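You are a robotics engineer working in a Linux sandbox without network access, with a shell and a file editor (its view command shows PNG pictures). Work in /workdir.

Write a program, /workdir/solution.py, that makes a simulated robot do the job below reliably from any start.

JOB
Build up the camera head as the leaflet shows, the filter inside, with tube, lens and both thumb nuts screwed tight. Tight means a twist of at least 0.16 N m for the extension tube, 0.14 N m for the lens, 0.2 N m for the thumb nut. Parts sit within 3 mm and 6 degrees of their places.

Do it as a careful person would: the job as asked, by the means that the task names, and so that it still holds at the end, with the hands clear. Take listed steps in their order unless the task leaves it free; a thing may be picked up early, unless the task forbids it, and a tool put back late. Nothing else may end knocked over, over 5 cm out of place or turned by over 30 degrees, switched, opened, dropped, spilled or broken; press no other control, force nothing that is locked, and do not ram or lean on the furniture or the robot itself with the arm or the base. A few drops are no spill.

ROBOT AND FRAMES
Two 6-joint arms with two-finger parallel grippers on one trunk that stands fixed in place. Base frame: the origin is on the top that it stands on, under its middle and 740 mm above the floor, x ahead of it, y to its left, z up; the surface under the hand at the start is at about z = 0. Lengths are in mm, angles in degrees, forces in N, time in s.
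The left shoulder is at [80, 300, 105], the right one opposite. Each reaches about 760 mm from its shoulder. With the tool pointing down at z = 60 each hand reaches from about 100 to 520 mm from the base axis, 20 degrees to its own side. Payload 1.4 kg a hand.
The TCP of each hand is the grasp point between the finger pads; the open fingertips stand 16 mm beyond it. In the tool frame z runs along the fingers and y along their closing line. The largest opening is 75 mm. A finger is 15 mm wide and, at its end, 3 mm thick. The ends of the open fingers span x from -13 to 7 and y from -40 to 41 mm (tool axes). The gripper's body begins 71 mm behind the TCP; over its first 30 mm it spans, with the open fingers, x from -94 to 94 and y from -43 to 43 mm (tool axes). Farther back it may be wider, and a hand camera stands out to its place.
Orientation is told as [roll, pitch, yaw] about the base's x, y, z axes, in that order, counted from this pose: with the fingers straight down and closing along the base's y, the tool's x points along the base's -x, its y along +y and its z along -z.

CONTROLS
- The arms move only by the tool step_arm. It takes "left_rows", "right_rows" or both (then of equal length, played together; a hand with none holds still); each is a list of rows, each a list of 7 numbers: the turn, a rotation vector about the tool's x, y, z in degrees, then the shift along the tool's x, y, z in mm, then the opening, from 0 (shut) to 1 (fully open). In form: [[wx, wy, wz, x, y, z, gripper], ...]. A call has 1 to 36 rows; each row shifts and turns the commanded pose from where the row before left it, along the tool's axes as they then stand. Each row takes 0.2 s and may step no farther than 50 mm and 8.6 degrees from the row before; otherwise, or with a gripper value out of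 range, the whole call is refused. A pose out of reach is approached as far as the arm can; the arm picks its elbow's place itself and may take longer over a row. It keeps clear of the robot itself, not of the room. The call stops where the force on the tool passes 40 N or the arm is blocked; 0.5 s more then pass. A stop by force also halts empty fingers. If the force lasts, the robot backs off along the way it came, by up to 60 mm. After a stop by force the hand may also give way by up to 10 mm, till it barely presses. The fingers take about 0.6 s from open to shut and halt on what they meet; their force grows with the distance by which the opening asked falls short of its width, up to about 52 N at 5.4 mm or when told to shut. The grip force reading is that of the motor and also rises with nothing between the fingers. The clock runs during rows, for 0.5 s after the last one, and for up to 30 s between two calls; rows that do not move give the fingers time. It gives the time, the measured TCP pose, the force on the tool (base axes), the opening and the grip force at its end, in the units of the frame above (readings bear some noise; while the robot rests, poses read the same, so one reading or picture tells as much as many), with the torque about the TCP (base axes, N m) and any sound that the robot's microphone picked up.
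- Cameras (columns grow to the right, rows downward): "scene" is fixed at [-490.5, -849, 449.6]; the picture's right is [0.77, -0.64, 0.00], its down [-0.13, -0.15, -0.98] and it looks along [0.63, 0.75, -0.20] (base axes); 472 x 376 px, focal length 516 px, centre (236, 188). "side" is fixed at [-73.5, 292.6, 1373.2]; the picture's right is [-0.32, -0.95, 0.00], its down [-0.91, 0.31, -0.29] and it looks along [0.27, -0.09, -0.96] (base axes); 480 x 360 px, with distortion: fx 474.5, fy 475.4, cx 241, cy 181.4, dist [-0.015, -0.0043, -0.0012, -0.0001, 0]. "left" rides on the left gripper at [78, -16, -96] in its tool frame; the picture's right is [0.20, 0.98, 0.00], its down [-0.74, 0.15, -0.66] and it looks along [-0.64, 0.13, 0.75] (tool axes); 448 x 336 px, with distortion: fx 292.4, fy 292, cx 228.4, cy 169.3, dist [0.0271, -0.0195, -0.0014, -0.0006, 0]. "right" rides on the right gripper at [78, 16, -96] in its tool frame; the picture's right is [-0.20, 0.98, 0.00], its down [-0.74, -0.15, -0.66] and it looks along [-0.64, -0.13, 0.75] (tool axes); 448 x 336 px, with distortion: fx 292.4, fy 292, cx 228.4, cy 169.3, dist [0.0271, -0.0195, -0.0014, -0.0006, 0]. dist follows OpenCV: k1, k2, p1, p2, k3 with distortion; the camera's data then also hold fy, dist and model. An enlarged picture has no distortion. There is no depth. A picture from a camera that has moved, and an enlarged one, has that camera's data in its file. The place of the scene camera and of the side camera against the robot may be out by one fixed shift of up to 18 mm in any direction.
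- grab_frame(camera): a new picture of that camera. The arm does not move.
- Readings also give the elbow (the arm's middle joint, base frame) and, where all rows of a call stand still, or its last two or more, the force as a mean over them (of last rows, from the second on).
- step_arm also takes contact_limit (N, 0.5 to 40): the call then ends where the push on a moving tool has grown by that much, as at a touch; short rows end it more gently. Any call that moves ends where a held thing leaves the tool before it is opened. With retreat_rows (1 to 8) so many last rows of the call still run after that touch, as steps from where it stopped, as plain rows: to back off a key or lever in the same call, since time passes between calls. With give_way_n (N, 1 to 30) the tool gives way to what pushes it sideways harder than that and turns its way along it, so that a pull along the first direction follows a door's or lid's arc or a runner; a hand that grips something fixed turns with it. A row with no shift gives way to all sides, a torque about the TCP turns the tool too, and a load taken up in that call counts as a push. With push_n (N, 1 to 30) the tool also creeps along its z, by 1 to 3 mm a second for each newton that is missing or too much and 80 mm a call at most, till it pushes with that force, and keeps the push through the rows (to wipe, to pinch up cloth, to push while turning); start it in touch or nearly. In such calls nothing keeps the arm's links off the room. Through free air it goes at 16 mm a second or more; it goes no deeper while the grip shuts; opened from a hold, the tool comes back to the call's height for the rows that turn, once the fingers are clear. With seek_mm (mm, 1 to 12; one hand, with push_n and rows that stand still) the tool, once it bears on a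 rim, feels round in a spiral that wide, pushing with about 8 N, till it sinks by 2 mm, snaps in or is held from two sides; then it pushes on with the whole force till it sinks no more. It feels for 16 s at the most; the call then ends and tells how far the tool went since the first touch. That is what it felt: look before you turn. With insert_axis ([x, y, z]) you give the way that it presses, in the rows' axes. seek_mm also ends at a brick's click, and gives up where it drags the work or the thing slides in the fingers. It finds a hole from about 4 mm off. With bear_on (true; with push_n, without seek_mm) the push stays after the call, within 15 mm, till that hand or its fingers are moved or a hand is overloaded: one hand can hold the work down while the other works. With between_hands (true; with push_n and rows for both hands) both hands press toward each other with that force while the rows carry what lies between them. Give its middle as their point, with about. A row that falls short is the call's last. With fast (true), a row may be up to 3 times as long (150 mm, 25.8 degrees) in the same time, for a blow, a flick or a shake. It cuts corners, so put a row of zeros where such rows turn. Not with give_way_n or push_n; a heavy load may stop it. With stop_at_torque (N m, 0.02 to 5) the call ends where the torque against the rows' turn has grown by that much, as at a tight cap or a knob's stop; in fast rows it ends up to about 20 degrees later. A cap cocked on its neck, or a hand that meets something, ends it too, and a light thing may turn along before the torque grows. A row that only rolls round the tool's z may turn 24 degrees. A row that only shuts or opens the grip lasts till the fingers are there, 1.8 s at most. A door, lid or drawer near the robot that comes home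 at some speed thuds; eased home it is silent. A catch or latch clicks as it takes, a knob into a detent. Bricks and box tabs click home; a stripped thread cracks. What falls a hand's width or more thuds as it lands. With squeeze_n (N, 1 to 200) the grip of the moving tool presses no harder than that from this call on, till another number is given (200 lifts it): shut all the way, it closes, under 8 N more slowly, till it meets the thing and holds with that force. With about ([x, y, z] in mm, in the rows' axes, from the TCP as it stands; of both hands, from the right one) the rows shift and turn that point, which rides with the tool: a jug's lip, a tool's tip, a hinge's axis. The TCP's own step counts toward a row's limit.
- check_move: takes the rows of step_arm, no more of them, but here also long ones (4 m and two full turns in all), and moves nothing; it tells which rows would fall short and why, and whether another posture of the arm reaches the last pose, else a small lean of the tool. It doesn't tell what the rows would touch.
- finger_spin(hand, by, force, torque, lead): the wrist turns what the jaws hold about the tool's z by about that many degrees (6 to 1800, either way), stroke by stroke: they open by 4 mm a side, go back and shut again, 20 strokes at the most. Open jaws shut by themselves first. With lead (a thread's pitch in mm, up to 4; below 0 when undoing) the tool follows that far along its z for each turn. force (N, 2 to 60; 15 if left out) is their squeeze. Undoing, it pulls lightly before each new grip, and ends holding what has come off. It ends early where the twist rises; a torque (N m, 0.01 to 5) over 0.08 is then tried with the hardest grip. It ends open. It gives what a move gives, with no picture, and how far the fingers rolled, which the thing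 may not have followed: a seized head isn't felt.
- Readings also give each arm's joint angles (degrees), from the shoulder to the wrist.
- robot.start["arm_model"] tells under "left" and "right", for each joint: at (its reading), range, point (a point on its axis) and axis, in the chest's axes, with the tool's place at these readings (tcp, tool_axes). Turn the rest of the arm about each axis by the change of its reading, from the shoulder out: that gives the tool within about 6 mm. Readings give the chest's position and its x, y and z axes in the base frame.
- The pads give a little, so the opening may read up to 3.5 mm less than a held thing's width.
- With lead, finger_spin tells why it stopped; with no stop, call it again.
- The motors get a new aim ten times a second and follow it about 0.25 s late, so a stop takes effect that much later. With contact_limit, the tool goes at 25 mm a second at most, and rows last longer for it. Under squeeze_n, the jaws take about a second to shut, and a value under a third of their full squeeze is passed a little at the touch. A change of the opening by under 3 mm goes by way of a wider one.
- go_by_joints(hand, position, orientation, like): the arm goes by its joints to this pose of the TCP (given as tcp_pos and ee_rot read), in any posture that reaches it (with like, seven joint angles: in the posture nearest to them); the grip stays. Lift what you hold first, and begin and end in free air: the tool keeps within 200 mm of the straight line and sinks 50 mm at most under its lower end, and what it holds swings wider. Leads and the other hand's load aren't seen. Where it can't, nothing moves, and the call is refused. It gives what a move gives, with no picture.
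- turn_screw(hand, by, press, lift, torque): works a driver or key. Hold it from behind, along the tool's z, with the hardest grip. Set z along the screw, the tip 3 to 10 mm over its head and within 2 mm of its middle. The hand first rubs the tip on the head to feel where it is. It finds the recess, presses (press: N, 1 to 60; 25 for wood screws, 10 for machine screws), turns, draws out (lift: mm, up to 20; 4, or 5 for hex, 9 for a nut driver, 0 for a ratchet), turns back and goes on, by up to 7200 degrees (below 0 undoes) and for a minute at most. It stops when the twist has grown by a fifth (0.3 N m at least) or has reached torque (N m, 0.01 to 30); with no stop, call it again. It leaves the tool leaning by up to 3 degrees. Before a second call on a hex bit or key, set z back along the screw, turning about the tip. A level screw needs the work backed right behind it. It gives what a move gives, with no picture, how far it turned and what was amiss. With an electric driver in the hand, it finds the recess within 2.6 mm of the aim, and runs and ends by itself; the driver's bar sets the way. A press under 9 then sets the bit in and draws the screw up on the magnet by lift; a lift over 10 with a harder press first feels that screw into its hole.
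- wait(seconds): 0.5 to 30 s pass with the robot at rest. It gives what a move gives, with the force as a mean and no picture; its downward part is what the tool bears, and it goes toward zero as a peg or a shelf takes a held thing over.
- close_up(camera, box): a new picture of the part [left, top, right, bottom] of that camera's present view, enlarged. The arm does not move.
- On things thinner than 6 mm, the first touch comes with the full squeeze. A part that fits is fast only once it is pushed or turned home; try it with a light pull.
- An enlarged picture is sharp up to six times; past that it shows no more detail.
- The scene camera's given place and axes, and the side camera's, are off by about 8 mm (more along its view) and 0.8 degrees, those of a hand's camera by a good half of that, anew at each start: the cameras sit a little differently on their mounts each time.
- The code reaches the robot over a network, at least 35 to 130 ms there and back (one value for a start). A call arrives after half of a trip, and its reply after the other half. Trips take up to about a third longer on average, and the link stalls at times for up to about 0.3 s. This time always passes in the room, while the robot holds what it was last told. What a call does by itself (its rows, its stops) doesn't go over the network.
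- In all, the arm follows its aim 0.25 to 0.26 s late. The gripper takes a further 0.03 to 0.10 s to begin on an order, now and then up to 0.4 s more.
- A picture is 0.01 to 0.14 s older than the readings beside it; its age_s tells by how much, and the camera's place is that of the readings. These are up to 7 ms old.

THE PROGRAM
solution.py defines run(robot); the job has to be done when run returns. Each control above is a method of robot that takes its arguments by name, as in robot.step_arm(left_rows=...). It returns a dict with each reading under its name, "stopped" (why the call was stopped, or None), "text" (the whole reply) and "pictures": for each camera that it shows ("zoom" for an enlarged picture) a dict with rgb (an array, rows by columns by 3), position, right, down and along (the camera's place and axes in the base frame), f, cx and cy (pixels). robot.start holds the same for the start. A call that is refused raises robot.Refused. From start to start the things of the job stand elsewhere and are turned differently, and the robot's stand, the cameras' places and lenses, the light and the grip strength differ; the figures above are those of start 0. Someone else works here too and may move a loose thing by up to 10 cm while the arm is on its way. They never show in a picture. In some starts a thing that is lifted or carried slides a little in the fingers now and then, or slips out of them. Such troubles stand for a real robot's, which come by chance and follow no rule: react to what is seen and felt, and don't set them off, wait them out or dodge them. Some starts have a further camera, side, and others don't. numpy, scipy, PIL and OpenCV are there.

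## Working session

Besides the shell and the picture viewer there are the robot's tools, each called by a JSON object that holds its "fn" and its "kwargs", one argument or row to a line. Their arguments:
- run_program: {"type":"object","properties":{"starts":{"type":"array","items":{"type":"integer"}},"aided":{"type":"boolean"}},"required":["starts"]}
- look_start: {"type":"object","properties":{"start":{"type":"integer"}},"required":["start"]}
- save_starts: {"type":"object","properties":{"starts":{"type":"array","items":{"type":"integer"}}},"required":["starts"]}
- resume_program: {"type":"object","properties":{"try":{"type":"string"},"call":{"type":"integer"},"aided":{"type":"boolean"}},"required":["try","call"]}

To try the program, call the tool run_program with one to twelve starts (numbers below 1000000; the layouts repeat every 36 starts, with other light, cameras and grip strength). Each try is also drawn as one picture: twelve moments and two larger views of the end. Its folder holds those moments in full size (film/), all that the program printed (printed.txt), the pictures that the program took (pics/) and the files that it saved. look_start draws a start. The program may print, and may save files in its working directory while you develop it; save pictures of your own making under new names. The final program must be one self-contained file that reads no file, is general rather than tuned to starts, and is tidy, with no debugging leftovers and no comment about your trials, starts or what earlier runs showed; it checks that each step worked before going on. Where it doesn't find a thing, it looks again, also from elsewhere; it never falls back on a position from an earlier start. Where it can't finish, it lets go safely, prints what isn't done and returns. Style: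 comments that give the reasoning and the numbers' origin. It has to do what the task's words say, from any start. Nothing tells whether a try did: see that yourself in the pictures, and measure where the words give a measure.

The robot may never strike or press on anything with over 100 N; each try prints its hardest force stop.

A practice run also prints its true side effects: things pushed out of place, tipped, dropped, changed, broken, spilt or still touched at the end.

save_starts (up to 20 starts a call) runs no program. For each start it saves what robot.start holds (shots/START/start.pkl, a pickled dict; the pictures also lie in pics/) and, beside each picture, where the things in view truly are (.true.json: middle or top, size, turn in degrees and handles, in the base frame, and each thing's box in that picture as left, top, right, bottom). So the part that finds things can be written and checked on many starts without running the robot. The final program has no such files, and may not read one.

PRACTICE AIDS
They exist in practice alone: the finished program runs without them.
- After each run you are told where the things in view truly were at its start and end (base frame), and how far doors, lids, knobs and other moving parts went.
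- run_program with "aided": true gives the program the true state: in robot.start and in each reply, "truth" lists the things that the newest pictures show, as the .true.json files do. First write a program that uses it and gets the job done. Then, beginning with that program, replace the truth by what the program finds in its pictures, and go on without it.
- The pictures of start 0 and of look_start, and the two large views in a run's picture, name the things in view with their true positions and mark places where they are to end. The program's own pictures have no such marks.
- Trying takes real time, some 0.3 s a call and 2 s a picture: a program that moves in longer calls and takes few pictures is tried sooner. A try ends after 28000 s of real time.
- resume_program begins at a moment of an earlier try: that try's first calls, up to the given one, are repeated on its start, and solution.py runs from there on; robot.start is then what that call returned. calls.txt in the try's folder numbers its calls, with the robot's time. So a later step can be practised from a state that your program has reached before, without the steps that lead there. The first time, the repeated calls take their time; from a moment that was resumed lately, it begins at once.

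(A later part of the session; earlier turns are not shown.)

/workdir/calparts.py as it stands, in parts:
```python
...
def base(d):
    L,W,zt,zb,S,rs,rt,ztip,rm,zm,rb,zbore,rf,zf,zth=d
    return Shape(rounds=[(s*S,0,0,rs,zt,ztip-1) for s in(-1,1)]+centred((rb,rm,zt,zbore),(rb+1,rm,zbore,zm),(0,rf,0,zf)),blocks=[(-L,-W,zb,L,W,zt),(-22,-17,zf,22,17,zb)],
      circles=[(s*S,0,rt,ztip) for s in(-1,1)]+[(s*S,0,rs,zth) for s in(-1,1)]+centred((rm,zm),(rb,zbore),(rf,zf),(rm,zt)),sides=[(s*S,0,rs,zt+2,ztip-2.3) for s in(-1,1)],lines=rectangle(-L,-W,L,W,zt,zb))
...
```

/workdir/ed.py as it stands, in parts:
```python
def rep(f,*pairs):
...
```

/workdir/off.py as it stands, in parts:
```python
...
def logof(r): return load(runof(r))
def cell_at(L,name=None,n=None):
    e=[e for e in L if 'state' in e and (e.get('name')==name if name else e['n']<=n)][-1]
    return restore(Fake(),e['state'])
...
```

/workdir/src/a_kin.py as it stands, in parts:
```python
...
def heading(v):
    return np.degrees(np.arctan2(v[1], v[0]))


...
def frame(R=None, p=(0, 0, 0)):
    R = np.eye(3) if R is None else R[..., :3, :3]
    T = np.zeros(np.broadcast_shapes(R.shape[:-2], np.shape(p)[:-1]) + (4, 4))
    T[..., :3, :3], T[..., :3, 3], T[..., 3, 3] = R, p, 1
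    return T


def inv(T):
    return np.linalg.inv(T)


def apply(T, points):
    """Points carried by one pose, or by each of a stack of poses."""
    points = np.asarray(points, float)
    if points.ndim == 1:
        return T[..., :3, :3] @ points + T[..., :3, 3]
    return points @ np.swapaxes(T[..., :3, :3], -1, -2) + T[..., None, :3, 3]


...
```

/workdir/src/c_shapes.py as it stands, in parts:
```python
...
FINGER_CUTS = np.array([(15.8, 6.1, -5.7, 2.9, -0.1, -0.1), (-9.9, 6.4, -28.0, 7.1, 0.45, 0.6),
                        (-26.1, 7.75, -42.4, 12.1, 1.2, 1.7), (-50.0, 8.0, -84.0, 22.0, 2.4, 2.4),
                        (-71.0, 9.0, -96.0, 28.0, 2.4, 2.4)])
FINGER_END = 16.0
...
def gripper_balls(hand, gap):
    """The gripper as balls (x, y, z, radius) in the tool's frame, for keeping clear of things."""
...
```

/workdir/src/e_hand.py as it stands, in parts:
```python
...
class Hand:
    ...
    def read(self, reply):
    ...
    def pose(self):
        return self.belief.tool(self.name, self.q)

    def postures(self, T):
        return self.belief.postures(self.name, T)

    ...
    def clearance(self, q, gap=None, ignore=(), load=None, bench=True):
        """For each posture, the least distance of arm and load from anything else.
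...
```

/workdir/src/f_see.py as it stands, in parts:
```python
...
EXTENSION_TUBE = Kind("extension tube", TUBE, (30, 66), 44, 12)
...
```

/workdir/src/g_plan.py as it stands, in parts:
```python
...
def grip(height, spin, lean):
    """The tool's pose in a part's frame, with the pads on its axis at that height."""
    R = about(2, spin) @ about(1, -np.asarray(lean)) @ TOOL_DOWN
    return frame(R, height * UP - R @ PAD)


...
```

```bash
cd /workdir && cat see.py off.py && ls runs runs/016_start2 && ./nt 016_start2 "STROKES" 40
```

```text
"""see.py run n n n ... : pictures with the last (or all with -a) fits drawn; -r raw; -k known things"""
from dv import *
import importlib
M=importlib.import_module(os.path.basename(sorted(glob.glob('/workdir/src/[a-z]_*.py'))[-1])[:-3])
globals().update({k:v for k,v in vars(M).items() if not k.startswith('__')})
def runof(r):
    g=glob.glob(f'/workdir/runs/{r}') or glob.glob(f'/workdir/runs/{r}*');return os.path.basename(g[0])
def picof(e):
    p=dict(list(e['reply']['pictures'].values())[0]);p['rgb']=cv2.imdecode(p['jpg'],1)[...,::-1];return p
def draw(pic,shape,pose,img,col=(0,255,0),spacing=4):
    if not (shape.lines or shape.circles): return img
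    _,px,_=outline(shape,pose,pic,None,spacing=spacing)
    for u,v in np.round(px).astype(int): img[v,u]=col
    return img
if __name__=='__main__':
    a=[x for x in sys.argv[1:] if not x.startswith('-')];o=[x for x in sys.argv[1:] if x.startswith('-')]
    L={e['n']:e for e in load(runof(a[0])) if e['call']!='checkpoint' and e['reply']['pictures']}
    N=[]
    for x in a[1:]:
        if ':' in x: lo,hi=map(int,x.split(':'));N+=[n for n in L if lo<=n<=hi]
        else: N.append(int(x))
    ims=[];lab=[]
    for n in N:
        e=L[n];pic=Picture(picof(e));img=pic.rgb.copy();F=e.get('fits',[])
        if '-b' in o: img=(255*(img/255)**0.55).astype(np.uint8)
        if '-a' not in o and F: F=[max(F,key=lambda f:f[2])]
        if '-k' in o:
            for name,pose,_,_ in e['state']['things']:
                if name in globals(): draw(pic,globals()[name],inv(e['camera'])@pose,img,(255,0,255))
        if '-r' not in o:
            for name,pose,score,count,_ in F: draw(pic,globals()[name],pose,img)
        ims.append(img);lab.append(f"{n} {e['args'].get('camera','')[:1]} "+' '.join(f'{f[0]} {f[2]:.2f}' for f in F[:2]))
    sc=next((float(x[2:]) for x in o if x.startswith('-s')),1.0)
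    show(ims,cols=int(4/sc),labels=lab,scale=sc)
"""offline harness: everything of the dev build in this namespace"""
from dv import *
from see import runof,picof,draw
import re
for f in sorted(glob.glob('/workdir/src/[a-z]_*.py')):
    exec(compile(re.sub(r'from [a-z]_\w+ import \*.*','',open(f).read()),f,'exec'))
if 'run' not in globals(): run=None
exec(open('/workdir/exp/hook.py').read())
class Fake:
    Refused=RuntimeError
    def __init__(s): s.start=pickle.load(open('/workdir/shots/0/start.pkl','rb'))
    def close_up(s,**k): return {'pictures':{'zoom':s.next}}
def logof(r): return load(runof(r))
def cell_at(L,name=None,n=None):
    e=[e for e in L if 'state' in e and (e.get('name')==name if name else e['n']<=n)][-1]
    return restore(Fake(),e['state'])
def view_of(cell,e):
    for h,(q,gap,*_) in zip(cell.hands,e['state']['hands']): h.q,h.gap=q,gap
    cell.robot.next=picof(e);_LOG.append({});_N[0]=e['n']
    return View(cell.hands[e['args']['camera']=='right'])
def shots(L): return {e['n']:e for e in L if e['call']=='close_up'}
def notes(clear=True):
    print('\n'.join(_TXT));_TXT.clear()
shape_name=_shape_name
TXT=_TXT
runs:
003_start0
004_start0
005_start0
005_start36
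005_start72
006_start0
007_start1
008_start42
008_start43
008_start47
008_start52
008_start64
008_start66
009_start0
010_start0
010_start28
010_start7
011_start0
011_start28
011_start7
012_start12
012_start2
012_start9
013_start0
013_start2
013_start9
014_start0
014_start2
014_start9
015_start0
016_start2

runs/016_start2:
calls.txt
film
film.png
log.pkl
notes.txt
pics
printed.txt
solution.py
212 STROKES 15 308.00 232.00
212 now 349.91
214 settle [9.07 4.65 -0.58] 2.63
215 settle [9.19 4.68 -0.64] 2.56
216 settle [9.49 4.82 -1.] 2.45
219 FEEL shut [-4.8 -2.1 0.1] [-0.01 -0.13 0.11] gap 43.60 10.10 aim-q [0. 1.1 -0.5 -1.3 0.8 1.3]
221 FEEL turn 270 [-3.1 -3.3 -0.6] [0.11 -0.07 0.07] gap 43.60 8.20 aim-q [0.5 1.4 -0.8 0.4 1.2 1.]
223 FEEL turn 232 [-3.2 -3.1 -0.5] [0.06 0.03 0.06] gap 43.40 8.50 aim-q [0.2 1.5 -1. 0.9 1.1 0.9]
225 l TUBE 0.00 0 at [371.6 -41.7 58.2] tilt 0.12 moved [0. 0. -0.]
225 AT 0 [0.39 -0.13 58.18] 0.10
226 settle [-2.25 0.24 0.4] 0.71
227 settle [-2.35 0.56 0.51] 0.38
228 settle [-2.04 0.3 0.02] 0.41
231 FEEL shut [1.9 1.9 0.7] [0.03 0.1 -0.06] gap 44.70 13.30 aim-q [0.5 -0.1 -0.4 1.1 -0. -0.3]
233 FEEL turn 270 [-3.7 -2.9 -0.1] [-0.02 -0.04 0.06] gap 44.70 13.40 aim-q [0.5 1.1 -0.9 1.1 0.9 0.9]
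235 FEEL turn 232 [-2.1 -1.6 0.8] [0.09 0. 0.1] gap 44.60 12.60 aim-q [0.5 0.9 -0.5 0.7 0.6 1.1]
237 l TUBE 0.00 0 at [371.6 -41.7 58.2] tilt 0.12 moved [0. 0. -0.]
237 AT 1 [0.39 -0.13 58.18] 0.10
238 settle [8.08 2.62 -0.32] 8.04
239 settle [7.8 2.33 -0.09] 7.99
240 settle [-1.93 0.4 -0.2] 0.56
243 FEEL shut [-1.4 -0.3 -0.6] [-0.01 -0.1 0.02] gap 44.20 13.60 aim-q [0.1 0. 0. 0.7 -0.3 0.1]
245 FEEL turn 270 [-1.7 -2.1 0.4] [0.26 -0.03 0.04] gap 44.20 13.60 aim-q [0.6 0.7 -0. 0.2 1.1 0.6]
247 FEEL turn 232 [-3.6 -3.3 0.2] [0.23 -0.11 0.07] gap 44.10 12.70 aim-q [0.6 1.3 -0.9 1. 1. 1.3]
249 l TUBE 0.00 0 at [371.6 -41.7 58.2] tilt 0.12 moved [0. -0. 0.]
249 AT 2 [0.39 -0.13 58.18] 0.10
250 settle [-2.33 0.28 -1.12] 0.63
251 settle [-1.36 2.23 -0.37] 0.48
252 settle [-0.69 1.14 -0.32] 0.13
255 FEEL shut [1.4 2.6 0.] [-0.19 0. 0.] gap 44.50 10.20 aim-q [0.2 0.1 -0.1 0.1 -0.2 0.1]
257 FEEL turn 270 [-4.1 -3.1 0.4] [0.22 -0.04 0.04] gap 44.50 9.70 aim-q [0.7 1. -0.4 0.4 1.5 1.]
259 FEEL turn 232 [-4.1 -3.5 0.4] [0.23 -0.14 0.06] gap 44.30 9.90 aim-q [0.6 1.3 -0.7 0.8 1. 0.9]
261 l TUBE 1.00 12 at [371. -42.1 58.1] tilt 0.47 moved [-0.6 -0.4 -0.1]
261 AT 3 [0.39 -0.13 58.18] 0.10
262 settle [-2.15 0.59 -0.32] 0.56
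263 settle [-1.27 2.14 0.16] 0.32
264 settle [-0.83 2.21 0.95] 0.48
267 FEEL shut [3.3 2.1 0.1] [0.05 0.2 0.01] gap 44.30 11.80 aim-q [0.8 -0.6 0.3 -0.7 -0. 0.6]
269 FEEL turn 270 [-3.1 -3.2 0.] [0.07 -0.03 0.05] gap 44.20 11.00 aim-q [0.8 1.3 -1. 1. 1.2 1.2]
271 FEEL turn 232 [-4.7 -4.2 -0.4] [0.23 -0.13 0.06] gap 44.20 10.60 aim-q [0.7 1.1 -0.7 0.8 1. 1.3]
273 l TUBE 0.99 14 at [371.2 -42.2 58.3] tilt 0.49 moved [-0.4 -0.5 0.1]
```

View /workdir/start0/pics/000_scene.png

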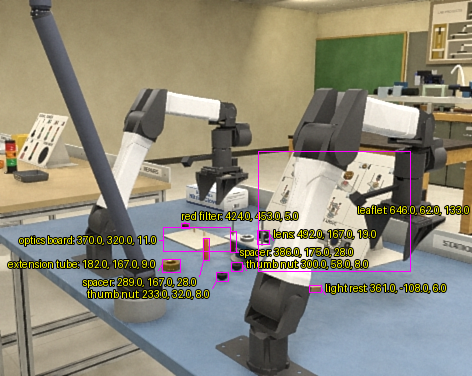

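```bash
cd /workdir && cat dv.py && ./nt 016_start2 "AT 9" 60 && cat > t20.py <<'E'
from off import *
L=logof('016_start2')
cell=cell_at(L,'set');hand=cell.hands[1]
for e in L:
    if e['call']=='step_arm' and e['n']>212:
        hand.read(e['reply'])
        T=inv(cell.base.pose)@hand.pose
        # stud tips in the tool frame
        S=apply(inv(T),[(56,0,131),(-56,0,131)])
        r=e['reply']
        if e['n']<240 or e['n']>330: print(e['n'],'spin',round((heading(T[:3,1])-90)%360),'gap',hand.gap,S.round(1).tolist(),r['right_force'],r['right_torque'][2],hand.clearance([hand.q],ignore=[t for t in cell.things if t.kind]).round(1))
E
python3 t20.py
```

```text
import sys; sys.path.insert(0,'/workdir/src')
import pickle,json,glob,os,time
import numpy as np, cv2
np.set_printoptions(precision=2,suppress=True,linewidth=200)
def show(ims,out='v/a.png',cols=3,scale=1.0,labels=None):
    ims=[np.ascontiguousarray(i) for i in ims]
    ims=[cv2.cvtColor(i,cv2.COLOR_GRAY2RGB) if i.ndim==2 else i for i in ims]
    if scale!=1: ims=[cv2.resize(i,None,fx=scale,fy=scale,interpolation=cv2.INTER_CUBIC if scale>1 else cv2.INTER_AREA) for i in ims]
    h=max(i.shape[0] for i in ims);w=max(i.shape[1] for i in ims)
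    cols=min(cols,len(ims));rows=(len(ims)+cols-1)//cols
    W=np.zeros((h*rows,w*cols,3),np.uint8)
    for k,i in enumerate(ims):
        y,x=h*(k//cols),w*(k%cols)
        W[y:y+i.shape[0],x:x+i.shape[1]]=i
        cv2.putText(W,str(labels[k] if labels else k),(x+2,y+12),0,0.42,(255,255,0),1,cv2.LINE_AA)
    cv2.imwrite(out,W[...,::-1])
def load(run): return pickle.load(open(f'/workdir/runs/{run}/log.pkl','rb'))
def plot(series,out='v/p.png',w=520,h=260,cols=3):
    ims=[];cs=[(255,80,80),(80,255,80),(100,140,255),(255,255,80),(255,80,255),(80,255,255)]
    for name,ys in series:
        ys=np.atleast_2d(np.array(ys,float));im=np.zeros((h,w,3),np.uint8);lo,hi=np.nanmin(ys),np.nanmax(ys)+1e-9
        for t in np.linspace(lo,hi,5):
            y=int(h-10-(t-lo)/(hi-lo)*(h-30));cv2.line(im,(45,y),(w,y),(50,50,50));cv2.putText(im,f'{t:.2f}',(0,y+4),0,0.38,(200,200,200),1,cv2.LINE_AA)
        for y,c in zip(ys,cs):
            P=np.c_[48+np.arange(len(y))/max(len(y)-1,1)*(w-55),h-10-(y-lo)/(hi-lo)*(h-30)].astype(np.int32)
            cv2.polylines(im,[P],False,c,1,cv2.LINE_AA)
            for p in P: cv2.circle(im,tuple(p),1,c,-1)
        ims.append(im)
    show(ims,out,cols,labels=[n for n,_ in series])
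333 AT 9 [0.39 -0.13 58.18] 0.10
334 settle [-1.97 2.43 -0.86] 0.35
335 settle [-0.93 1.53 -0.23] 0.14
336 settle [-1.18 1.71 -0.29] 0.81
339 FEEL shut [-0.1 -1.3 0.5] [0.21 0.13 0.05] gap 44.60 10.80 aim-q [1.2 -0.4 0.4 -0.5 1.3 1.1]
341 FEEL turn 270 [-3.6 -3.9 -0.6] [0.25 -0.04 0.05] gap 44.60 12.00 aim-q [1.3 1. -0.2 0.7 1.2 1.7]
343 FEEL turn 232 [-3.1 -3.3 0.] [0.26 -0.18 0.08] gap 44.60 11.60 aim-q [1.2 1. -0.3 0.6 0.7 1.6]
345 l TUBE 0.97 18 at [370.7 -40.8 57.4] tilt 5.21 moved [-0.9 0.9 -0.8]
345 AT 10 [0.39 -0.13 58.18] 0.10
346 settle [9.75 2.94 -1.61] 7.72
347 settle [9.84 2.98 -1.19] 7.65
348 settle [9.73 2.89 -1.19] 7.65
351 FEEL shut [-1.9 1.4 4.5] [-0.12 0.01 -0.1] gap 43.60 7.70 aim-q [0.1 1.2 0.6 -3.6 0.2 -0.4]
353 FEEL turn 270 [-4.6 -3.8 -0.8] [0.21 -0.03 0.08] gap 43.40 6.50 aim-q [1.1 1.5 -0.7 -0.6 2.3 1.6]
355 FEEL turn 232 [-9.2 -10.7 -4.8] [2.57 -1.62 1.36] gap 43.00 11.30 aim-q [1. 1.8 -1.4 2. 2.9 8.1]
357 l TUBE 0.00 0 at [371.6 -41.7 58.2] tilt 0.12 moved [0. -0. -0.]
357 AT 11 [0.39 -0.13 58.18] 0.10
357 CHECKPOINT tight 15
358 settle [9.45 1.98 0.26] 8.85
359 settle [9.48 1.89 0.5] 8.80
360 settle [9.46 2.09 0.28] 8.78
363 FEEL shut [-9. 4. 1.5] [-1.28 -0.93 -0.92] gap 42.90 13.00 aim-q [-0.7 1.1 -0.5 -3.8 -2.5 -5.2]
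365 FEEL turn 270 [-4.3 -4.4 0.1] [0.18 0.03 0.09] gap 42.90 13.50 aim-q [0.8 1.4 -0.8 -1.1 2.3 1.5]
367 FEEL turn 232 [-7.2 -6.5 -0.3] [1.82 -1.15 1.07] gap 42.00 16.70 aim-q [0.7 1.6 -1.1 1.3 3.5 7.]
369 l TUBE 0.00 0 at [371.6 -41.7 58.2] tilt 0.12 moved [0. -0. -0.]
369 AT 12 [0.39 -0.13 58.18] 0.10
369 CHECKPOINT tight 22
370 settle [8.88 2.61 -1.71] 7.56
371 settle [8.7 2.51 -1.59] 7.58
372 settle [8.8 2.73 -1.37] 7.51
375 FEEL shut [-9.1 4.9 3.5] [-1.38 -1.25 -1.15] gap 43.00 21.60 aim-q [-0.8 1.4 0.4 -3.7 -2.6 -5.9]
377 FEEL turn 270 [-5.3 -3.3 0.6] [0.04 -0.03 0.11] gap 43.20 23.10 aim-q [0.9 1.5 -0.3 -1.4 2.2 1.8]
379 FEEL turn 232 [-9.7 -11. -4.6] [2.38 -1.56 1.21] gap 43.00 21.80 aim-q [0.9 1.7 -0.8 1. 3.3 7.3]
381 l TUBE 0.00 0 at [371.6 -41.7 58.2] tilt 0.12 moved [0. -0. -0.]
381 AT 13 [0.39 -0.13 58.18] 0.10
381 CHECKPOINT tight 34
382 settle [12.01 3.74 -2.16] 7.43
383 settle [12.05 3.67 -2.01] 7.49
384 settle [12.15 3.76 -2.01] 7.42
387 FEEL shut [-7.5 4.2 5.2] [-0.85 -1.32 -1.03] gap 41.00 34.00 aim-q [-0.5 1.7 0.5 -4.5 -1.7 -5.8]
389 FEEL turn 270 [-7.4 -1.2 2.2] [0.18 -0.03 -0.01] gap 0.00 5.10 aim-q [0.3 1.6 0. -5.2 4.3 1.2]
390 STOPPED stopped in row 1 (right hand): the held thing left the tool; the commanded pose is now the measured one
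391 Traceback (most recent call last):
 File "solution.py", line 1481, in run
 try: _run(_Rec(robot))
 ~~~~^^^^^^^^^^^^^
 File "solution.py", line 1419, in run
 screw_test(cell,hand,part,20)
 ~~~~~~~~~~^^^^^^^^^^^^^^^^^^^
 File "solution.py", line 1402, in screw_test
 hand.play(hand.postures(tool(np.linspace(s0,s1,int((s0-s1)/5)+2)[1:],-0.7)),0);tz=feel(hand,f'turn {s1:.0f}')
 ~~~~~~~~~^^^^^^^^^^^^^^^^^^^^^^^^^^^^^^^^^^^^^^^^^^^^^^^^^^^^^^^^^^^^^^^^^^^^^
 File "solution.py", line 727, in play
 reply = self.send(aims + aims[-1:])
 File "solution.py", line 714, in send
 raise Trouble(f"the {self.name} arm stopped: {reply['stopped']}")
<run_path>.Trouble: the right arm stopped: stopped in row 1 (right hand): the held thing left the tool; the commanded pose is now the measured one

391 end real 193.24 cpu 3.69
213 spin 350 gap 51.5 [[-70.1, 9.0, -33.5], [36.5, -10.4, -61.8]] [2.6, 3.3, 0.3] -0.02 [8.3]
214 spin 310 gap 51.5 [[-57.8, 41.2, -35.6], [11.8, -44.7, -53.2]] [0.2, 0.5, 1.2] 0.28 [2.7]
215 spin 310 gap 51.5 [[-57.6, 41.4, -35.7], [11.7, -44.9, -53.0]] [-6.8, -5.9, -0.5] 0.27 [2.7]
216 spin 309 gap 51.5 [[-57.3, 41.7, -35.5], [11.3, -45.2, -52.5]] [-5.3, -4.5, 0.0] 0.22 [2.6]
217 spin 309 gap 51.5 [[-57.3, 41.8, -35.7], [11.0, -45.3, -52.5]] [-2.1, -1.4, 2.7] 0.26 [2.3]
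218 spin 309 gap 43.5 [[-50.0, 43.9, -35.9], [17.5, -43.7, -53.7]] [-4.5, -2.2, -0.4] 0.15 [7.4]
220 spin 270 gap 43.5 [[-15.9, 57.0, -45.0], [-15.9, -55.0, -45.7]] [-3.6, -3.2, -0.6] 0.09 [6.9]
222 spin 232 gap 43.5 [[17.2, 44.5, -54.4], [-49.4, -43.9, -37.6]] [-3.8, -3.0, -0.7] 0.03 [6.6]
224 spin 232 gap 51.5 [[18.0, 41.9, -54.5], [-48.8, -46.5, -37.8]] [-3.3, -3.8, -1.9] 0.13 [5.7]
226 spin 307 gap 51.5 [[-47.0, 46.0, -38.4], [18.6, -42.9, -56.4]] [3.3, 3.2, 0.8] -0.09 [5.]
227 spin 308 gap 51.5 [[-47.4, 46.0, -38.6], [18.9, -42.5, -56.5]] [-0.2, -1.4, -0.8] -0.08 [5.1]
228 spin 308 gap 51.5 [[-47.3, 45.7, -38.1], [18.9, -42.8, -56.0]] [3.3, 0.7, -0.8] 0.04 [5.]
229 spin 308 gap 51.5 [[-47.4, 45.8, -38.3], [18.8, -42.7, -56.2]] [1.8, 1.0, -0.9] -0.09 [5.]
230 spin 308 gap 44.75 [[-48.0, 44.1, -37.8], [18.6, -44.0, -56.7]] [2.1, 1.9, -0.7] -0.05 [5.9]
232 spin 270 gap 44.75 [[-14.4, 56.5, -47.2], [-14.5, -55.4, -47.9]] [-2.8, -2.5, -0.2] 0.05 [6.2]
234 spin 232 gap 44.5 [[19.1, 44.1, -56.6], [-47.3, -44.3, -38.7]] [-1.4, -1.5, -0.4] 0.07 [5.7]
236 spin 232 gap 50.5 [[19.5, 42.6, -56.4], [-47.0, -45.8, -39.0]] [-1.5, -1.0, 0.5] 0.08 [5.5]
238 spin 300 gap 49.0 [[-48.9, 46.8, -38.2], [5.6, -50.1, -51.6]] [-3.0, 8.3, 1.8] -1.46 [2.7]
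239 spin 300 gap 49.0 [[-48.5, 46.6, -38.6], [6.1, -50.2, -52.0]] [-8.6, 2.2, 0.0] -1.38 [3.]
332 spin 232 gap 51.5 [[18.0, 42.2, -55.5], [-48.3, -46.4, -38.5]] [-2.7, -2.5, -1.8] 0.08 [5.5]
334 spin 308 gap 51.5 [[-48.3, 47.6, -36.6], [18.0, -40.7, -55.1]] [2.2, 1.6, -0.2] -0.08 [7.3]
335 spin 308 gap 51.5 [[-48.8, 46.0, -37.4], [17.9, -42.2, -55.5]] [-2.6, -3.5, 0.2] 0.0 [5.4]
336 spin 308 gap 51.5 [[-48.4, 47.0, -36.9], [17.9, -41.2, -55.9]] [-2.6, -2.1, -0.7] -0.03 [6.6]
337 spin 308 gap 51.5 [[-47.3, 46.1, -37.3], [19.0, -42.3, -55.6]] [3.2, 1.6, -0.1] 0.02 [5.6]
338 spin 308 gap 44.5 [[-47.0, 44.2, -37.2], [19.4, -43.9, -56.1]] [0.4, -0.7, -0.7] 0.03 [6.1]
340 spin 270 gap 44.5 [[-14.2, 56.1, -46.5], [-13.3, -55.9, -47.2]] [-2.5, -4.8, 0.0] 0.07 [6.2]
342 spin 233 gap 44.5 [[18.9, 44.1, -56.1], [-46.8, -44.8, -38.3]] [1.2, -1.7, -0.3] 0.13 [5.8]
344 spin 232 gap 50.5 [[19.3, 43.2, -55.9], [-46.7, -45.6, -38.3]] [-1.1, -1.2, -0.4] 0.07 [5.5]
346 spin 301 gap 48.75 [[-50.1, 46.0, -36.7], [5.2, -50.4, -50.3]] [-2.5, 7.4, 1.8] -1.37 [3.1]
347 spin 301 gap 48.75 [[-50.2, 46.0, -37.1], [5.2, -50.4, -50.7]] [-6.3, 5.1, 4.5] -1.36 [3.]
348 spin 301 gap 48.75 [[-50.1, 45.9, -37.2], [5.4, -50.4, -50.7]] [-8.0, 2.9, 3.6] -1.4 [3.1]
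349 spin 301 gap 48.75 [[-50.2, 46.0, -37.2], [5.3, -50.4, -50.7]] [-4.6, 7.5, 5.4] -1.45 [3.]
350 spin 308 gap 43.5 [[-56.4, 44.4, -36.4], [10.7, -43.8, -52.4]] [-1.4, 1.0, 3.7] -0.11 [3.4]
352 spin 271 gap 43.5 [[-21.6, 56.8, -44.5], [-20.2, -55.2, -45.4]] [-5.2, -4.3, -1.9] 0.04 [7.6]
354 spin 239 gap 43.0 [[8.0, 49.0, -52.3], [-47.9, -47.1, -38.9]] [-8.3, -11.2, -4.5] 1.33 [5.4]
356 spin 240 gap 50.0 [[5.3, 50.9, -51.5], [-49.0, -46.2, -38.6]] [-8.2, -11.0, -4.0] 1.41 [2.8]
358 spin 299 gap 49.5 [[-49.0, 46.1, -38.7], [4.3, -51.5, -52.0]] [-4.5, 8.3, 1.7] -1.7 [2.7]
359 spin 299 gap 49.5 [[-48.9, 46.0, -39.1], [4.5, -51.6, -52.3]] [-12.0, 2.1, -1.2] -1.79 [2.8]
360 spin 299 gap 49.5 [[-49.0, 46.2, -38.8], [4.4, -51.4, -52.0]] [-6.2, 7.6, 0.7] -1.68 [2.7]
361 spin 299 gap 49.5 [[-48.9, 46.1, -39.1], [4.6, -51.5, -52.2]] [-12.5, 2.8, -1.3] -1.81 [2.8]
362 spin 304 gap 43.0 [[-54.0, 45.8, -39.6], [6.7, -47.4, -52.2]] [-8.5, 3.3, 1.4] -0.97 [3.4]
364 spin 271 gap 43.0 [[-24.6, 56.7, -45.1], [-22.8, -55.3, -45.3]] [-4.2, -4.5, 0.0] 0.07 [6.8]
366 spin 238 gap 42.0 [[5.2, 48.1, -51.9], [-52.0, -47.3, -38.7]] [-6.7, -6.6, -0.3] 1.09 [3.7]
368 spin 239 gap 48.25 [[2.9, 50.7, -51.4], [-52.7, -45.6, -38.2]] [-12.0, -14.5, -6.7] 1.51 [2.4]
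370 spin 301 gap 49.0 [[-49.6, 45.9, -36.6], [5.7, -50.5, -50.2]] [-2.6, 10.1, 3.1] -1.52 [3.5]
371 spin 301 gap 49.0 [[-49.4, 45.9, -36.8], [6.0, -50.5, -50.4]] [-8.7, 6.6, 1.7] -1.55 [3.6]
372 spin 301 gap 49.0 [[-49.6, 46.0, -37.1], [5.9, -50.4, -50.5]] [-8.5, 7.1, 3.8] -1.61 [3.4]
373 spin 301 gap 49.0 [[-49.6, 46.0, -37.1], [5.9, -50.4, -50.5]] [-9.8, 6.0, 5.6] -1.57 [3.4]
374 spin 303 gap 43.0 [[-53.1, 46.5, -37.4], [7.1, -47.0, -50.6]] [-9.9, 4.1, 3.9] -1.12 [3.7]
376 spin 271 gap 43.25 [[-23.2, 57.3, -43.8], [-21.1, -54.7, -43.9]] [-4.4, -4.1, -0.3] 0.08 [7.6]
378 spin 238 gap 43.0 [[7.2, 48.7, -51.3], [-49.9, -46.8, -37.7]] [-9.5, -11.2, -5.9] 1.23 [4.9]
380 spin 239 gap 49.0 [[5.4, 50.7, -50.6], [-50.1, -45.7, -37.1]] [-9.4, -12.0, -4.4] 1.44 [3.3]
382 spin 301 gap 49.5 [[-52.2, 45.8, -35.4], [3.6, -50.2, -49.8]] [-8.0, 7.1, 1.3] -1.54 [2.]
383 spin 301 gap 49.5 [[-52.1, 45.7, -35.7], [3.8, -50.3, -50.0]] [-13.9, 0.7, 0.2] -1.57 [2.1]
384 spin 301 gap 49.5 [[-52.3, 45.7, -35.6], [3.7, -50.3, -49.9]] [-7.4, 5.5, 4.7] -1.55 [2.]
385 spin 301 gap 49.5 [[-52.3, 45.7, -35.8], [3.7, -50.2, -50.1]] [-10.6, 2.2, 3.7] -1.52 [1.9]
386 spin 303 gap 41.0 [[-55.3, 47.2, -36.0], [4.6, -46.4, -49.8]] [-6.6, 3.6, 6.4] -1.03 [3.]
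388 spin 272 gap 13.0 [[-36.8, 56.6, -41.1], [-33.8, -55.4, -41.1]] [-4.4, 1.9, 2.9] 0.09 [8.9]
390 spin 272 gap 0.0 [[-43.8, 57.2, -40.3], [-40.5, -54.8, -40.2]] [-0.7, -0.1, 0.8] -0.01 [14.6]
```

```bash
cd /workdir && ./nt 014_start2 "FEEL taken" 75 130; ./nt 014_start9 "FEEL taken" 22 130
```

```text
105 FEEL taken [0. 0.9 -2.4] [0. -0.07 -0.04] gap 23.10 22.10 aim-q [-0.11 -0.71 -1.02 0.48 -0.19 -0.33]
106 r FILTER 0.86 250 at [349.8 -128.5 40.5] tilt 0.52 moved [-0.2 0.2 -0.1] c 0
106 held [0.11 -0.41 0.01 0.19 -0.11 0.12]
110 l BASE 0.81 313 at [370.1 -43.6 -0.8] tilt 0.39 moved [-1.7 -2. -0.8] c 5
112 r BASE 0.87 226 at [372.7 -41.1 -1.3] tilt 0.17 moved [1. 0.4 -1.3] c 4
113 r FILTER 0.87 264 at [369.3 -42.7 70.5] tilt 0.22 moved [0.1 -0.1 0.2] c 0
114 l FILTER 0.89 65 at [368.5 -47.4 68.9] tilt 0.48 moved [-0.7 -4.8 -1.5] c 6
114 OFFER miss [2.25 1.09 -7.13] tilt 0.30
114 settle [2.26 1.09 -7.13] 0.33
115 settle [1.11 1.22 -2.21] 0.29
116 settle [0.43 0.18 -2.16] 0.55
117 settle [0.43 0.18 -2.06] 0.55
118 settle [0.43 0.18 -2.06] 0.55
119 settle [0.43 0.18 -2.06] 0.55
120 settle [0.31 -0.04 -1.98] 0.65
121 settle [-0.23 0.39 -2.07] 0.61
123 r BASE 0.86 219 at [372. -41.7 -0.] tilt 0.20 moved [0.4 0.3 -0.] c 1
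124 r FILTER 0.86 265 at [371. -41.3 65.4] tilt 0.65 moved [0.1 -0.1 0.1] c 1
125 l FILTER 0.85 64 at [370.2 -42.8 64.3] tilt 2.08 moved [-0.7 -1.6 -1.] c 6
125 OFFER miss [0.7 -0.71 -1.65] tilt 0.72
125 settle [0.7 -0.71 -1.65] 0.73
126 settle [0.16 -0.25 -1.45] 0.62
127 settle [0.19 -0.22 -1.55] 0.62
128 settle [0.19 -0.21 -1.55] 0.62
129 settle [0.19 -0.21 -1.55] 0.62
130 settle [0.14 -0.27 -1.55] 0.62
131 settle [0.14 -0.27 -1.45] 0.62
132 settle [0.14 -0.27 -1.45] 0.62
134 r BASE 0.84 217 at [371.7 -41.9 -0.1] tilt 0.10 moved [-0. 0.1 -0.1] c 0
135 r FILTER 0.87 265 at [371.6 -41.8 65.2] tilt 0.55 moved [0. -0. 0.1] c 0
136 l FILTER 0.83 76 at [371.5 -41.9 64.7] tilt 2.27 moved [-0.1 -0.1 -0.4] c 7
136 OFFER miss [0.1 -0.24 -1.43] tilt 0.64
136 CHECKPOINT offered filter
137 FEEL [-1.7 -2.1 -0.3] [0.03 -0.01 -0.01] gap 23.10 21.90 aim-q [0. 0.53 -0.12 -0. 0.46 -0.]
139 FEEL [-0.2 0.7 1.6] [-0.03 0.04 -0.03] gap 23.10 22.20 aim-q [0. 0.7 -0.21 0.06 0. -0.]
140 r FILTER 0.88 265 at [371.6 -41.9 65.] tilt 0.58 moved [0. -0. 0.1] c 0
141 l FILTER 0.83 84 at [371.9 -42.4 64.5] tilt 1.68 moved [0.3 -0.5 -0.4] c 8
141 AT [0.15 0.17 64.93] 0.70
143 FEEL [0.5 -0.3 0.3] [-0.02 0.04 -0.06] gap 23.10 22.40 aim-q [-0. 0.64 -0.16 -0.07 0.06 -0.]
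144 r FILTER 0.88 264 at [372.7 -40.7 64.7] tilt 0.96 moved [0.1 -0. 0.1] c 1
145 l FILTER 0.82 79 at [372.7 -40.7 64.7] tilt 2.44 moved [0.1 0. 0.1] c 7
145 AT [1.28 -0.74 64.62] 1.00
148 l BASE 0.84 271 at [371.7 -42.4 -0.6] tilt 0.35 moved [-0.3 -0.3 -0.6] c 7
149 l FILTER 0.34 152 at [371.1 -37.1 65.5] tilt 5.03 moved [-1.5 3.7 0.9]
149 AT [1.19 -1.08 64.62] 1.00
150 r BASE 0.82 226 at [372.2 -42. 0.3] tilt 0.27 moved [0.6 0. 0.3] c 4
151 r FILTER 0.98 188 at [372.4 -42.6 54.8] tilt 0.16 moved [-0.3 -1.8 -9.8]
151 AT [-0.52 -0.83 54.85] 0.20
155 plans [(2.05), (2.9)]
155 plan right lean 10.00 [20.29 33.48 83.76 60.8 98.77 68.21] [38.82 30.07 75.96 68.34 82.6 -38.59]
158 r TUBE 0.91 226 at [436.2 -136.6 -0.7] tilt 0.27 moved [-0.1 -2.3 -0.]
160 r TUBE 0.90 348 at [435.3 -135.4 -0.4] tilt 0.18 moved [-0.8 1.1 0.3]
160 settle [-0.42 2.32 -3.54] 0.63
161 settle [0.75 1.59 -2.79] 0.36
162 settle [-0.48 -0.44 -2.63] 0.92
163 settle [-0.64 1.09 -2.44] 0.74
165 r TUBE 0.89 380 at [435.1 -135.1 -0.4] tilt 0.06 moved [-0.2 0.4 -0.]
165 settle [0.43 1.8 -4.77] 0.64
166 settle [-0.41 0.83 -4.08] 0.90
167 settle [0.04 1.59 -4.27] 0.59
168 settle [-0.8 -0.02 -4.09] 1.06
169 settle [0.15 1.27 -2.61] 0.28
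170 settle [-0.53 -0.17 -2.52] 0.70
171 settle [-0.51 0.5 -2.22] 0.58
172 settle [-0.27 -0.35 -2.2] 0.79
176 FEEL taken [0.8 -0.1 -4.5] [0.06 -0.06 -0.01] gap 43.60 23.50 aim-q [0.51 -0.93 -1.41 0.92 0.58 -0.36]
177 r TUBE 0.89 330 at [434. -136.6 37.7] tilt 0.82 moved [0.1 -0.1 -2.] c 2
177 held [0.47 -0.43 -0.08 0.3 0.02 1.66]
181 l BASE 0.86 35 at [371.5 -43. 4.1] tilt 2.06 moved [-0.1 -0.9 4.1]
183 r BASE 0.85 153 at [371.7 -41.8 0.1] tilt 0.16 moved [0.1 0.3 0.1] c 1
184 r TUBE 0.86 344 at [369.9 -44. 69.1] tilt 0.22 moved [0. 0.1 -0.1] c 0
185 l TUBE 0.00 0 at [369.9 -44. 69.2] tilt 0.23 moved [0. 0. -0.]
185 OFFER miss [1.56 1.83 -5.46] tilt 0.23
185 settle [1.56 1.83 -5.46] 0.35
186 settle [1.59 0.37 0.13] 0.32
187 settle [-0.05 -0.26 -0.24] 0.33
106 FEEL taken [-1.1 -3.6 -2.1] [0.05 -0.05 -0.01] gap 23.10 20.90 aim-q [-0.21 0.05 -0.98 0.89 -0.27 -0.21]
107 r FILTER 0.76 286 at [162.1 154.8 38.] tilt 0.32 moved [0.6 -0.1 -3.5] c 5
107 held [0.17 0.07 -0.05 0.58 -0.32 2.96]
110 l BASE 0.88 410 at [379.1 -39.7 0.9] tilt 0.22 moved [-1.6 -0.9 0.9] c 4
112 r BASE 0.84 283 at [380.7 -37.2 -0.9] tilt 0.22 moved [-0.1 1.7 -0.9] c 6
113 r FILTER 0.78 312 at [379.6 -41.4 70.3] tilt 0.66 moved [0.2 0.1 -0.3] c 5
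114 l FILTER 0.79 124 at [379.4 -42.5 71.3] tilt 0.94 moved [-0.1 -1.1 0.8] c 13
114 OFFER miss [1.6 2.76 -7.6] tilt 0.49
114 settle [1.6 2.76 -7.6] 0.58
115 settle [-1.24 0.23 -5.2] 0.89
116 settle [-0.29 -0.23 -4.64] 0.75
117 settle [-0.1 -0.05 -4.54] 0.75
118 settle [-0.85 -0.73 -2.82] 0.98
119 settle [-0.31 0.5 -2.43] 0.50
120 settle [-0.15 -0.76 -2.48] 0.72
121 settle [0.38 0.71 -1.09] 0.39
123 r BASE 0.84 268 at [381.2 -38.6 0.2] tilt 0.15 moved [0.5 0.6 0.2] c 1
124 r FILTER 0.80 308 at [381. -38.1 63.9] tilt 0.83 moved [0.3 0.2 -0.3] c 2
125 l FILTER 0.80 124 at [380. -38. 64.9] tilt 1.89 moved [-0.8 0.2 0.7] c 18
125 OFFER miss [0.07 -0.78 -0.73] tilt 0.84
125 settle [0.07 -0.78 -0.73] 0.84
126 settle [0.43 0.39 -0.79] 0.62
127 settle [-0.93 -1.34 -0.54] 1.03
```

```bash
cd /workdir && cat ed.py && cp -r src bak_src_1 && python3 - <<'E'
from ed import rep
rep('c',('''    balls = []
    for z in np.r_[FINGER_END''','''    balls += [(x, y, -81, 10)'''),'''    balls = []
    for z in np.r_[FINGER_END, 12:-72:-5]:
        front, back, thick = (np.interp(-z, -FINGER_CUTS[:, 0], FINGER_CUTS[:, i]) for i in (1, 2, 3))
        r = thick / 2
        cut = [(x, r, r) for x in np.linspace(front - r, back + r, int((front - back) / max(4, r)) + 1)]
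        cut += [(x, y, 1) for x in (front - 1, back + 1) for y in (1, thick - 1) if thick > 5]   # its corners
        balls += [(x, side * (gap / 2 + y), min(z, FINGER_END - r), r) for x, y, r in cut for side in (-1, 1)]
    balls += [(x, y, -81, 10)''')
E
sed -n '/^def gripper_balls/,$p' src/c_shapes.py; cat > t21.py <<'E'
from off import *
L=logof('016_start2')
cell=cell_at(L,'set');hand=cell.hands[1]
print(len(gripper_balls('left',50)))
part=next(t for t in cell.things if t.kind is EXTENSION_TUBE)
spins=np.arange(180,360,5)
for gap in (49,51):
  for lean in (-5,0,5,10,15,20,25,30,35,40,45,50):
    tools=cell.base.pose@frame(p=(0,0,55.7))@grip(13,spins,lean)
    q=hand.postures(tools)
    print(gap,lean,' '.join(f'{c:2.0f}' for c in hand.clearance(np.nan_to_num(q),gap,[part]).clip(-1,9)))
E
python3 t21.py
```

```text
def rep(f,*pairs):
    p=f if '/' in f else __import__('glob').glob(f'/workdir/src/{f}_*.py')[0]
    s=open(p).read()
    for a,b in zip(pairs[::2],pairs[1::2]):
        if isinstance(a,tuple):
            assert s.count(a[0])==1,(s.count(a[0]),a[0]); i=s.index(a[0]); j=s.index(a[1],i+1) if a[1] else len(s); s=s[:i]+b+s[j:]
        else:
            assert s.count(a)==1,(s.count(a),a); s=s.replace(a,b)
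    open(p,'w').write(s)
def gripper_balls(hand, gap):
    """The gripper as balls (x, y, z, radius) in the tool's frame, for keeping clear of things."""
    balls = []
    for z in np.r_[FINGER_END, 12:-72:-5]:
        front, back, thick = (np.interp(-z, -FINGER_CUTS[:, 0], FINGER_CUTS[:, i]) for i in (1, 2, 3))
        r = thick / 2
        cut = [(x, r, r) for x in np.linspace(front - r, back + r, int((front - back) / max(4, r)) + 1)]
        cut += [(x, y, 1) for x in (front - 1, back + 1) for y in (1, thick - 1) if thick > 5]   # its corners
        balls += [(x, side * (gap / 2 + y), min(z, FINGER_END - r), r) for x, y, r in cut for side in (-1, 1)]
    balls += [(x, y, -81, 10)    balls += [(x, y, -81, 10) for x in range(-84, 7, 15) for y in range(-33, 34, 11)]
    balls += [(-44, 0, z, 40) for z in (-115, -145, -175, -205)]
    camera = np.array([82, 17 * MIRROR[hand], -100])
    balls += [(*camera, 22)] + [(*(camera + s * ((-15, 0, -125) - camera)), 9) for s in np.linspace(0.2, 0.9, 7)]
    return np.array(balls)Traceback (most recent call last):
  File "/workdir/t21.py", line 1, in <module>
    from off import *
  File "/workdir/off.py", line 3, in <module>
    from see import runof,picof,draw
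  File "/workdir/see.py", line 4, in <module>
    M=importlib.import_module(os.path.basename(sorted(glob.glob('/workdir/src/[a-z]_*.py'))[-1])[:-3])
    return _bootstrap._gcd_import(name[level:], package, level)
           ~~~~~~~~~~~~~~~~~~~~~~^^^^^^^^^^^^^^^^^^^^^^^^^^^^^^
  File "/workdir/src/h_work.py", line 1, in <module>
    from g_plan import *  #DEV
    ^^^^^^^^^^^^^^^^^^^^
  File "/workdir/src/g_plan.py", line 1, in <module>
    from f_see import *  #DEV
    ^^^^^^^^^^^^^^^^^^^
  File "/workdir/src/f_see.py", line 1, in <module>
    from e_hand import *  #DEV
    ^^^^^^^^^^^^^^^^^^^^
  File "/workdir/src/e_hand.py", line 1, in <module>
    from d_belief import *  #DEV
    ^^^^^^^^^^^^^^^^^^^^^^
  File "/workdir/src/d_belief.py", line 1, in <module>
    from c_shapes import *  #DEV
    ^^^^^^^^^^^^^^^^^^^^^^
  File "/workdir/src/c_shapes.py", line 91
    balls += [(x, y, -81, 10)    balls += [(x, y, -81, 10) for x in range(-84, 7, 15) for y in range(-33, 34, 11)]
              ^^^^^^^^^^^^^^^^^^^^^^^^
SyntaxError: invalid syntax. Perhaps you forgot a comma?
```

```bash
cd /workdir && sed -i 's/    balls += \[(x, y, -81, 10)    balls/    balls/' src/c_shapes.py && python3 t21.py
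```

```text
463
49 -5  8  8  8  7  2 -1 -1 -1 -1 -1 -1 -1 -1  1  3  4  5  6  7  6  5  4  3  1 -1 -1 -1 -1 -1 -1 -1 -1  2  7  8  8
49 0  8  8  8  7  2 -1 -1 -1 -1 -1 -1 -1 -1  1  3  4  5  6  6  6  5  4  3  1 -1 -1 -1 -1 -1 -1 -1 -1  2  7  8  8
49 5  8  8  8  7  3 -1 -1 -1 -1 -1 -1 -1  0  2  4  5  6  6  6  6  6  5  4  2  0 -1 -1 -1 -1 -1 -1 -1  3  7  8  8
49 10  8  8  8  7  2 -1 -1 -1 -1 -1 -1 -1  1  3  3  5  5  6  6  6  5  5  3  3  1 -1 -1 -1 -1 -1 -1 -1  2  7  8  8
49 15  8  8  8  8  5  2 -1 -1 -1 -1 -1  0  1  0  3  4  5  6  7  6  5  4  3  0  1  0 -1 -1 -1 -1 -1  2  5  8  8  8
49 20  8  8  8  8  8  7  4  1 -1 -1 -0 -0 -1  1  2  4  5  7  7  7  5  4  2  1 -1 -0 -0 -1 -1  1  4  7  8  8  8  8
49 25  7  7  7  7  7  7  7  5  2 -0 -1 -1 -1 -0  3  4  6  7  7  7  6  4  3 -0 -1 -1 -1 -0  2  5  7  7  7  7  7  7
49 30  6  7  6  6  6  3  1 -1 -1 -1 -1 -1 -1  1  3  5  6  7  7  7  6  5  3  1 -1 -1 -1 -1 -1 -1  1  3  6  6  6  7
49 35  2  2  2  2  2 -1 -1 -1 -1 -1 -1 -1 -1  0  3  5  7  7  7  7  7  5  3  0 -1 -1 -1 -1 -1 -1 -1 -1  2  2  2  2
49 40 -1 -1 -1 -0  1 -1 -1 -1 -1 -1 -1 -1 -1  1  4  6  7  7  7  7  7  6  4  1 -1 -1 -1 -1 -1 -1 -1 -1  1 -0 -1 -1
49 45  9  9 -1 -1 -1 -1 -1 -1 -1 -1 -1 -1 -1  2  4  7  7  7  7  7  7  7  4  2 -1 -1 -1 -1 -1 -1 -1 -1  2  1  1  1
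49 50  9  9  9 -1 -1 -1 -1 -1 -1 -1 -1 -1 -1  2  5  4  5  7  7  7  7  7  5  2 -1 -1 -1 -1 -1 -1 -1 -1  1  0 -1 -1
51 -5  9  9  9  8  3 -1 -1 -1 -1 -1 -1 -1 -1 -0  2  3  4  5  6  5  4  3  2 -0 -1 -1 -1 -1 -1 -1 -1 -1  3  8  9  9
51 0  9  9  9  8  3 -1 -1 -1 -1 -1 -1 -1 -1  0  2  3  4  5  5  5  4  3  2  0 -1 -1 -1 -1 -1 -1 -1 -1  3  8  9  9
51 5  9  9  9  8  4 -1 -1 -1 -1 -1 -1 -1 -1  1  3  4  5  5  5  5  5  4  3  1 -1 -1 -1 -1 -1 -1 -1 -1  4  8  9  9
51 10  9  9  9  8  3 -0 -1 -1 -1 -1 -1 -1 -0  2  2  4  4  5  5  5  4  4  2  2 -0 -1 -1 -1 -1 -1 -1 -0  3  8  9  9
51 15  9  9  9  9  6  2 -1 -1 -1 -1 -1 -1  1 -1  3  3  4  5  6  5  4  3  3 -1  1 -1 -1 -1 -1 -1 -1  2  6  9  9  9
51 20  8  8  8  8  8  8  4  1 -1 -1 -1 -0 -1 -0  1  3  4  6  6  6  4  3  1 -0 -1 -0 -1 -1 -1  1  4  8  8  8  8  8
51 25  8  8  8  8  8  8  7  6  2 -0 -1 -1 -1 -1  2  3  5  6  7  6  5  3  2 -1 -1 -1 -1 -0  2  6  7  8  8  8  8  8
51 30  6  7  6  6  6  4  1 -0 -1 -1 -1 -1 -1 -0  2  4  5  7  8  7  5  4  2 -0 -1 -1 -1 -1 -1 -0  1  4  6  6  6  7
51 35  2  2  2  2  2 -1 -1 -1 -1 -1 -1 -1 -1 -0  2  4  6  8  8  8  6  4  2 -0 -1 -1 -1 -1 -1 -1 -1 -1  2  2  2  2
51 40 -1 -1 -1 -0  1 -1 -1 -1 -1 -1 -1 -1 -1 -0  3  5  7  8  8  8  7  5  3 -0 -1 -1 -1 -1 -1 -1 -1 -1  1 -0 -1 -1
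51 45  9  9 -1 -1 -1 -1 -1 -1 -1 -1 -1 -1 -1  1  3  6  8  8  8  8  8  6  3  1 -1 -1 -1 -1 -1 -1 -1 -1  2  1  1  1
51 50  9  9  9 -1 -1 -1 -1 -1 -1 -1 -1 -1 -1  1  4  4  5  8  8  8  8  7  4  1 -1 -1 -1 -1 -1 -1 -1 -1  1  0 -1 -1
```

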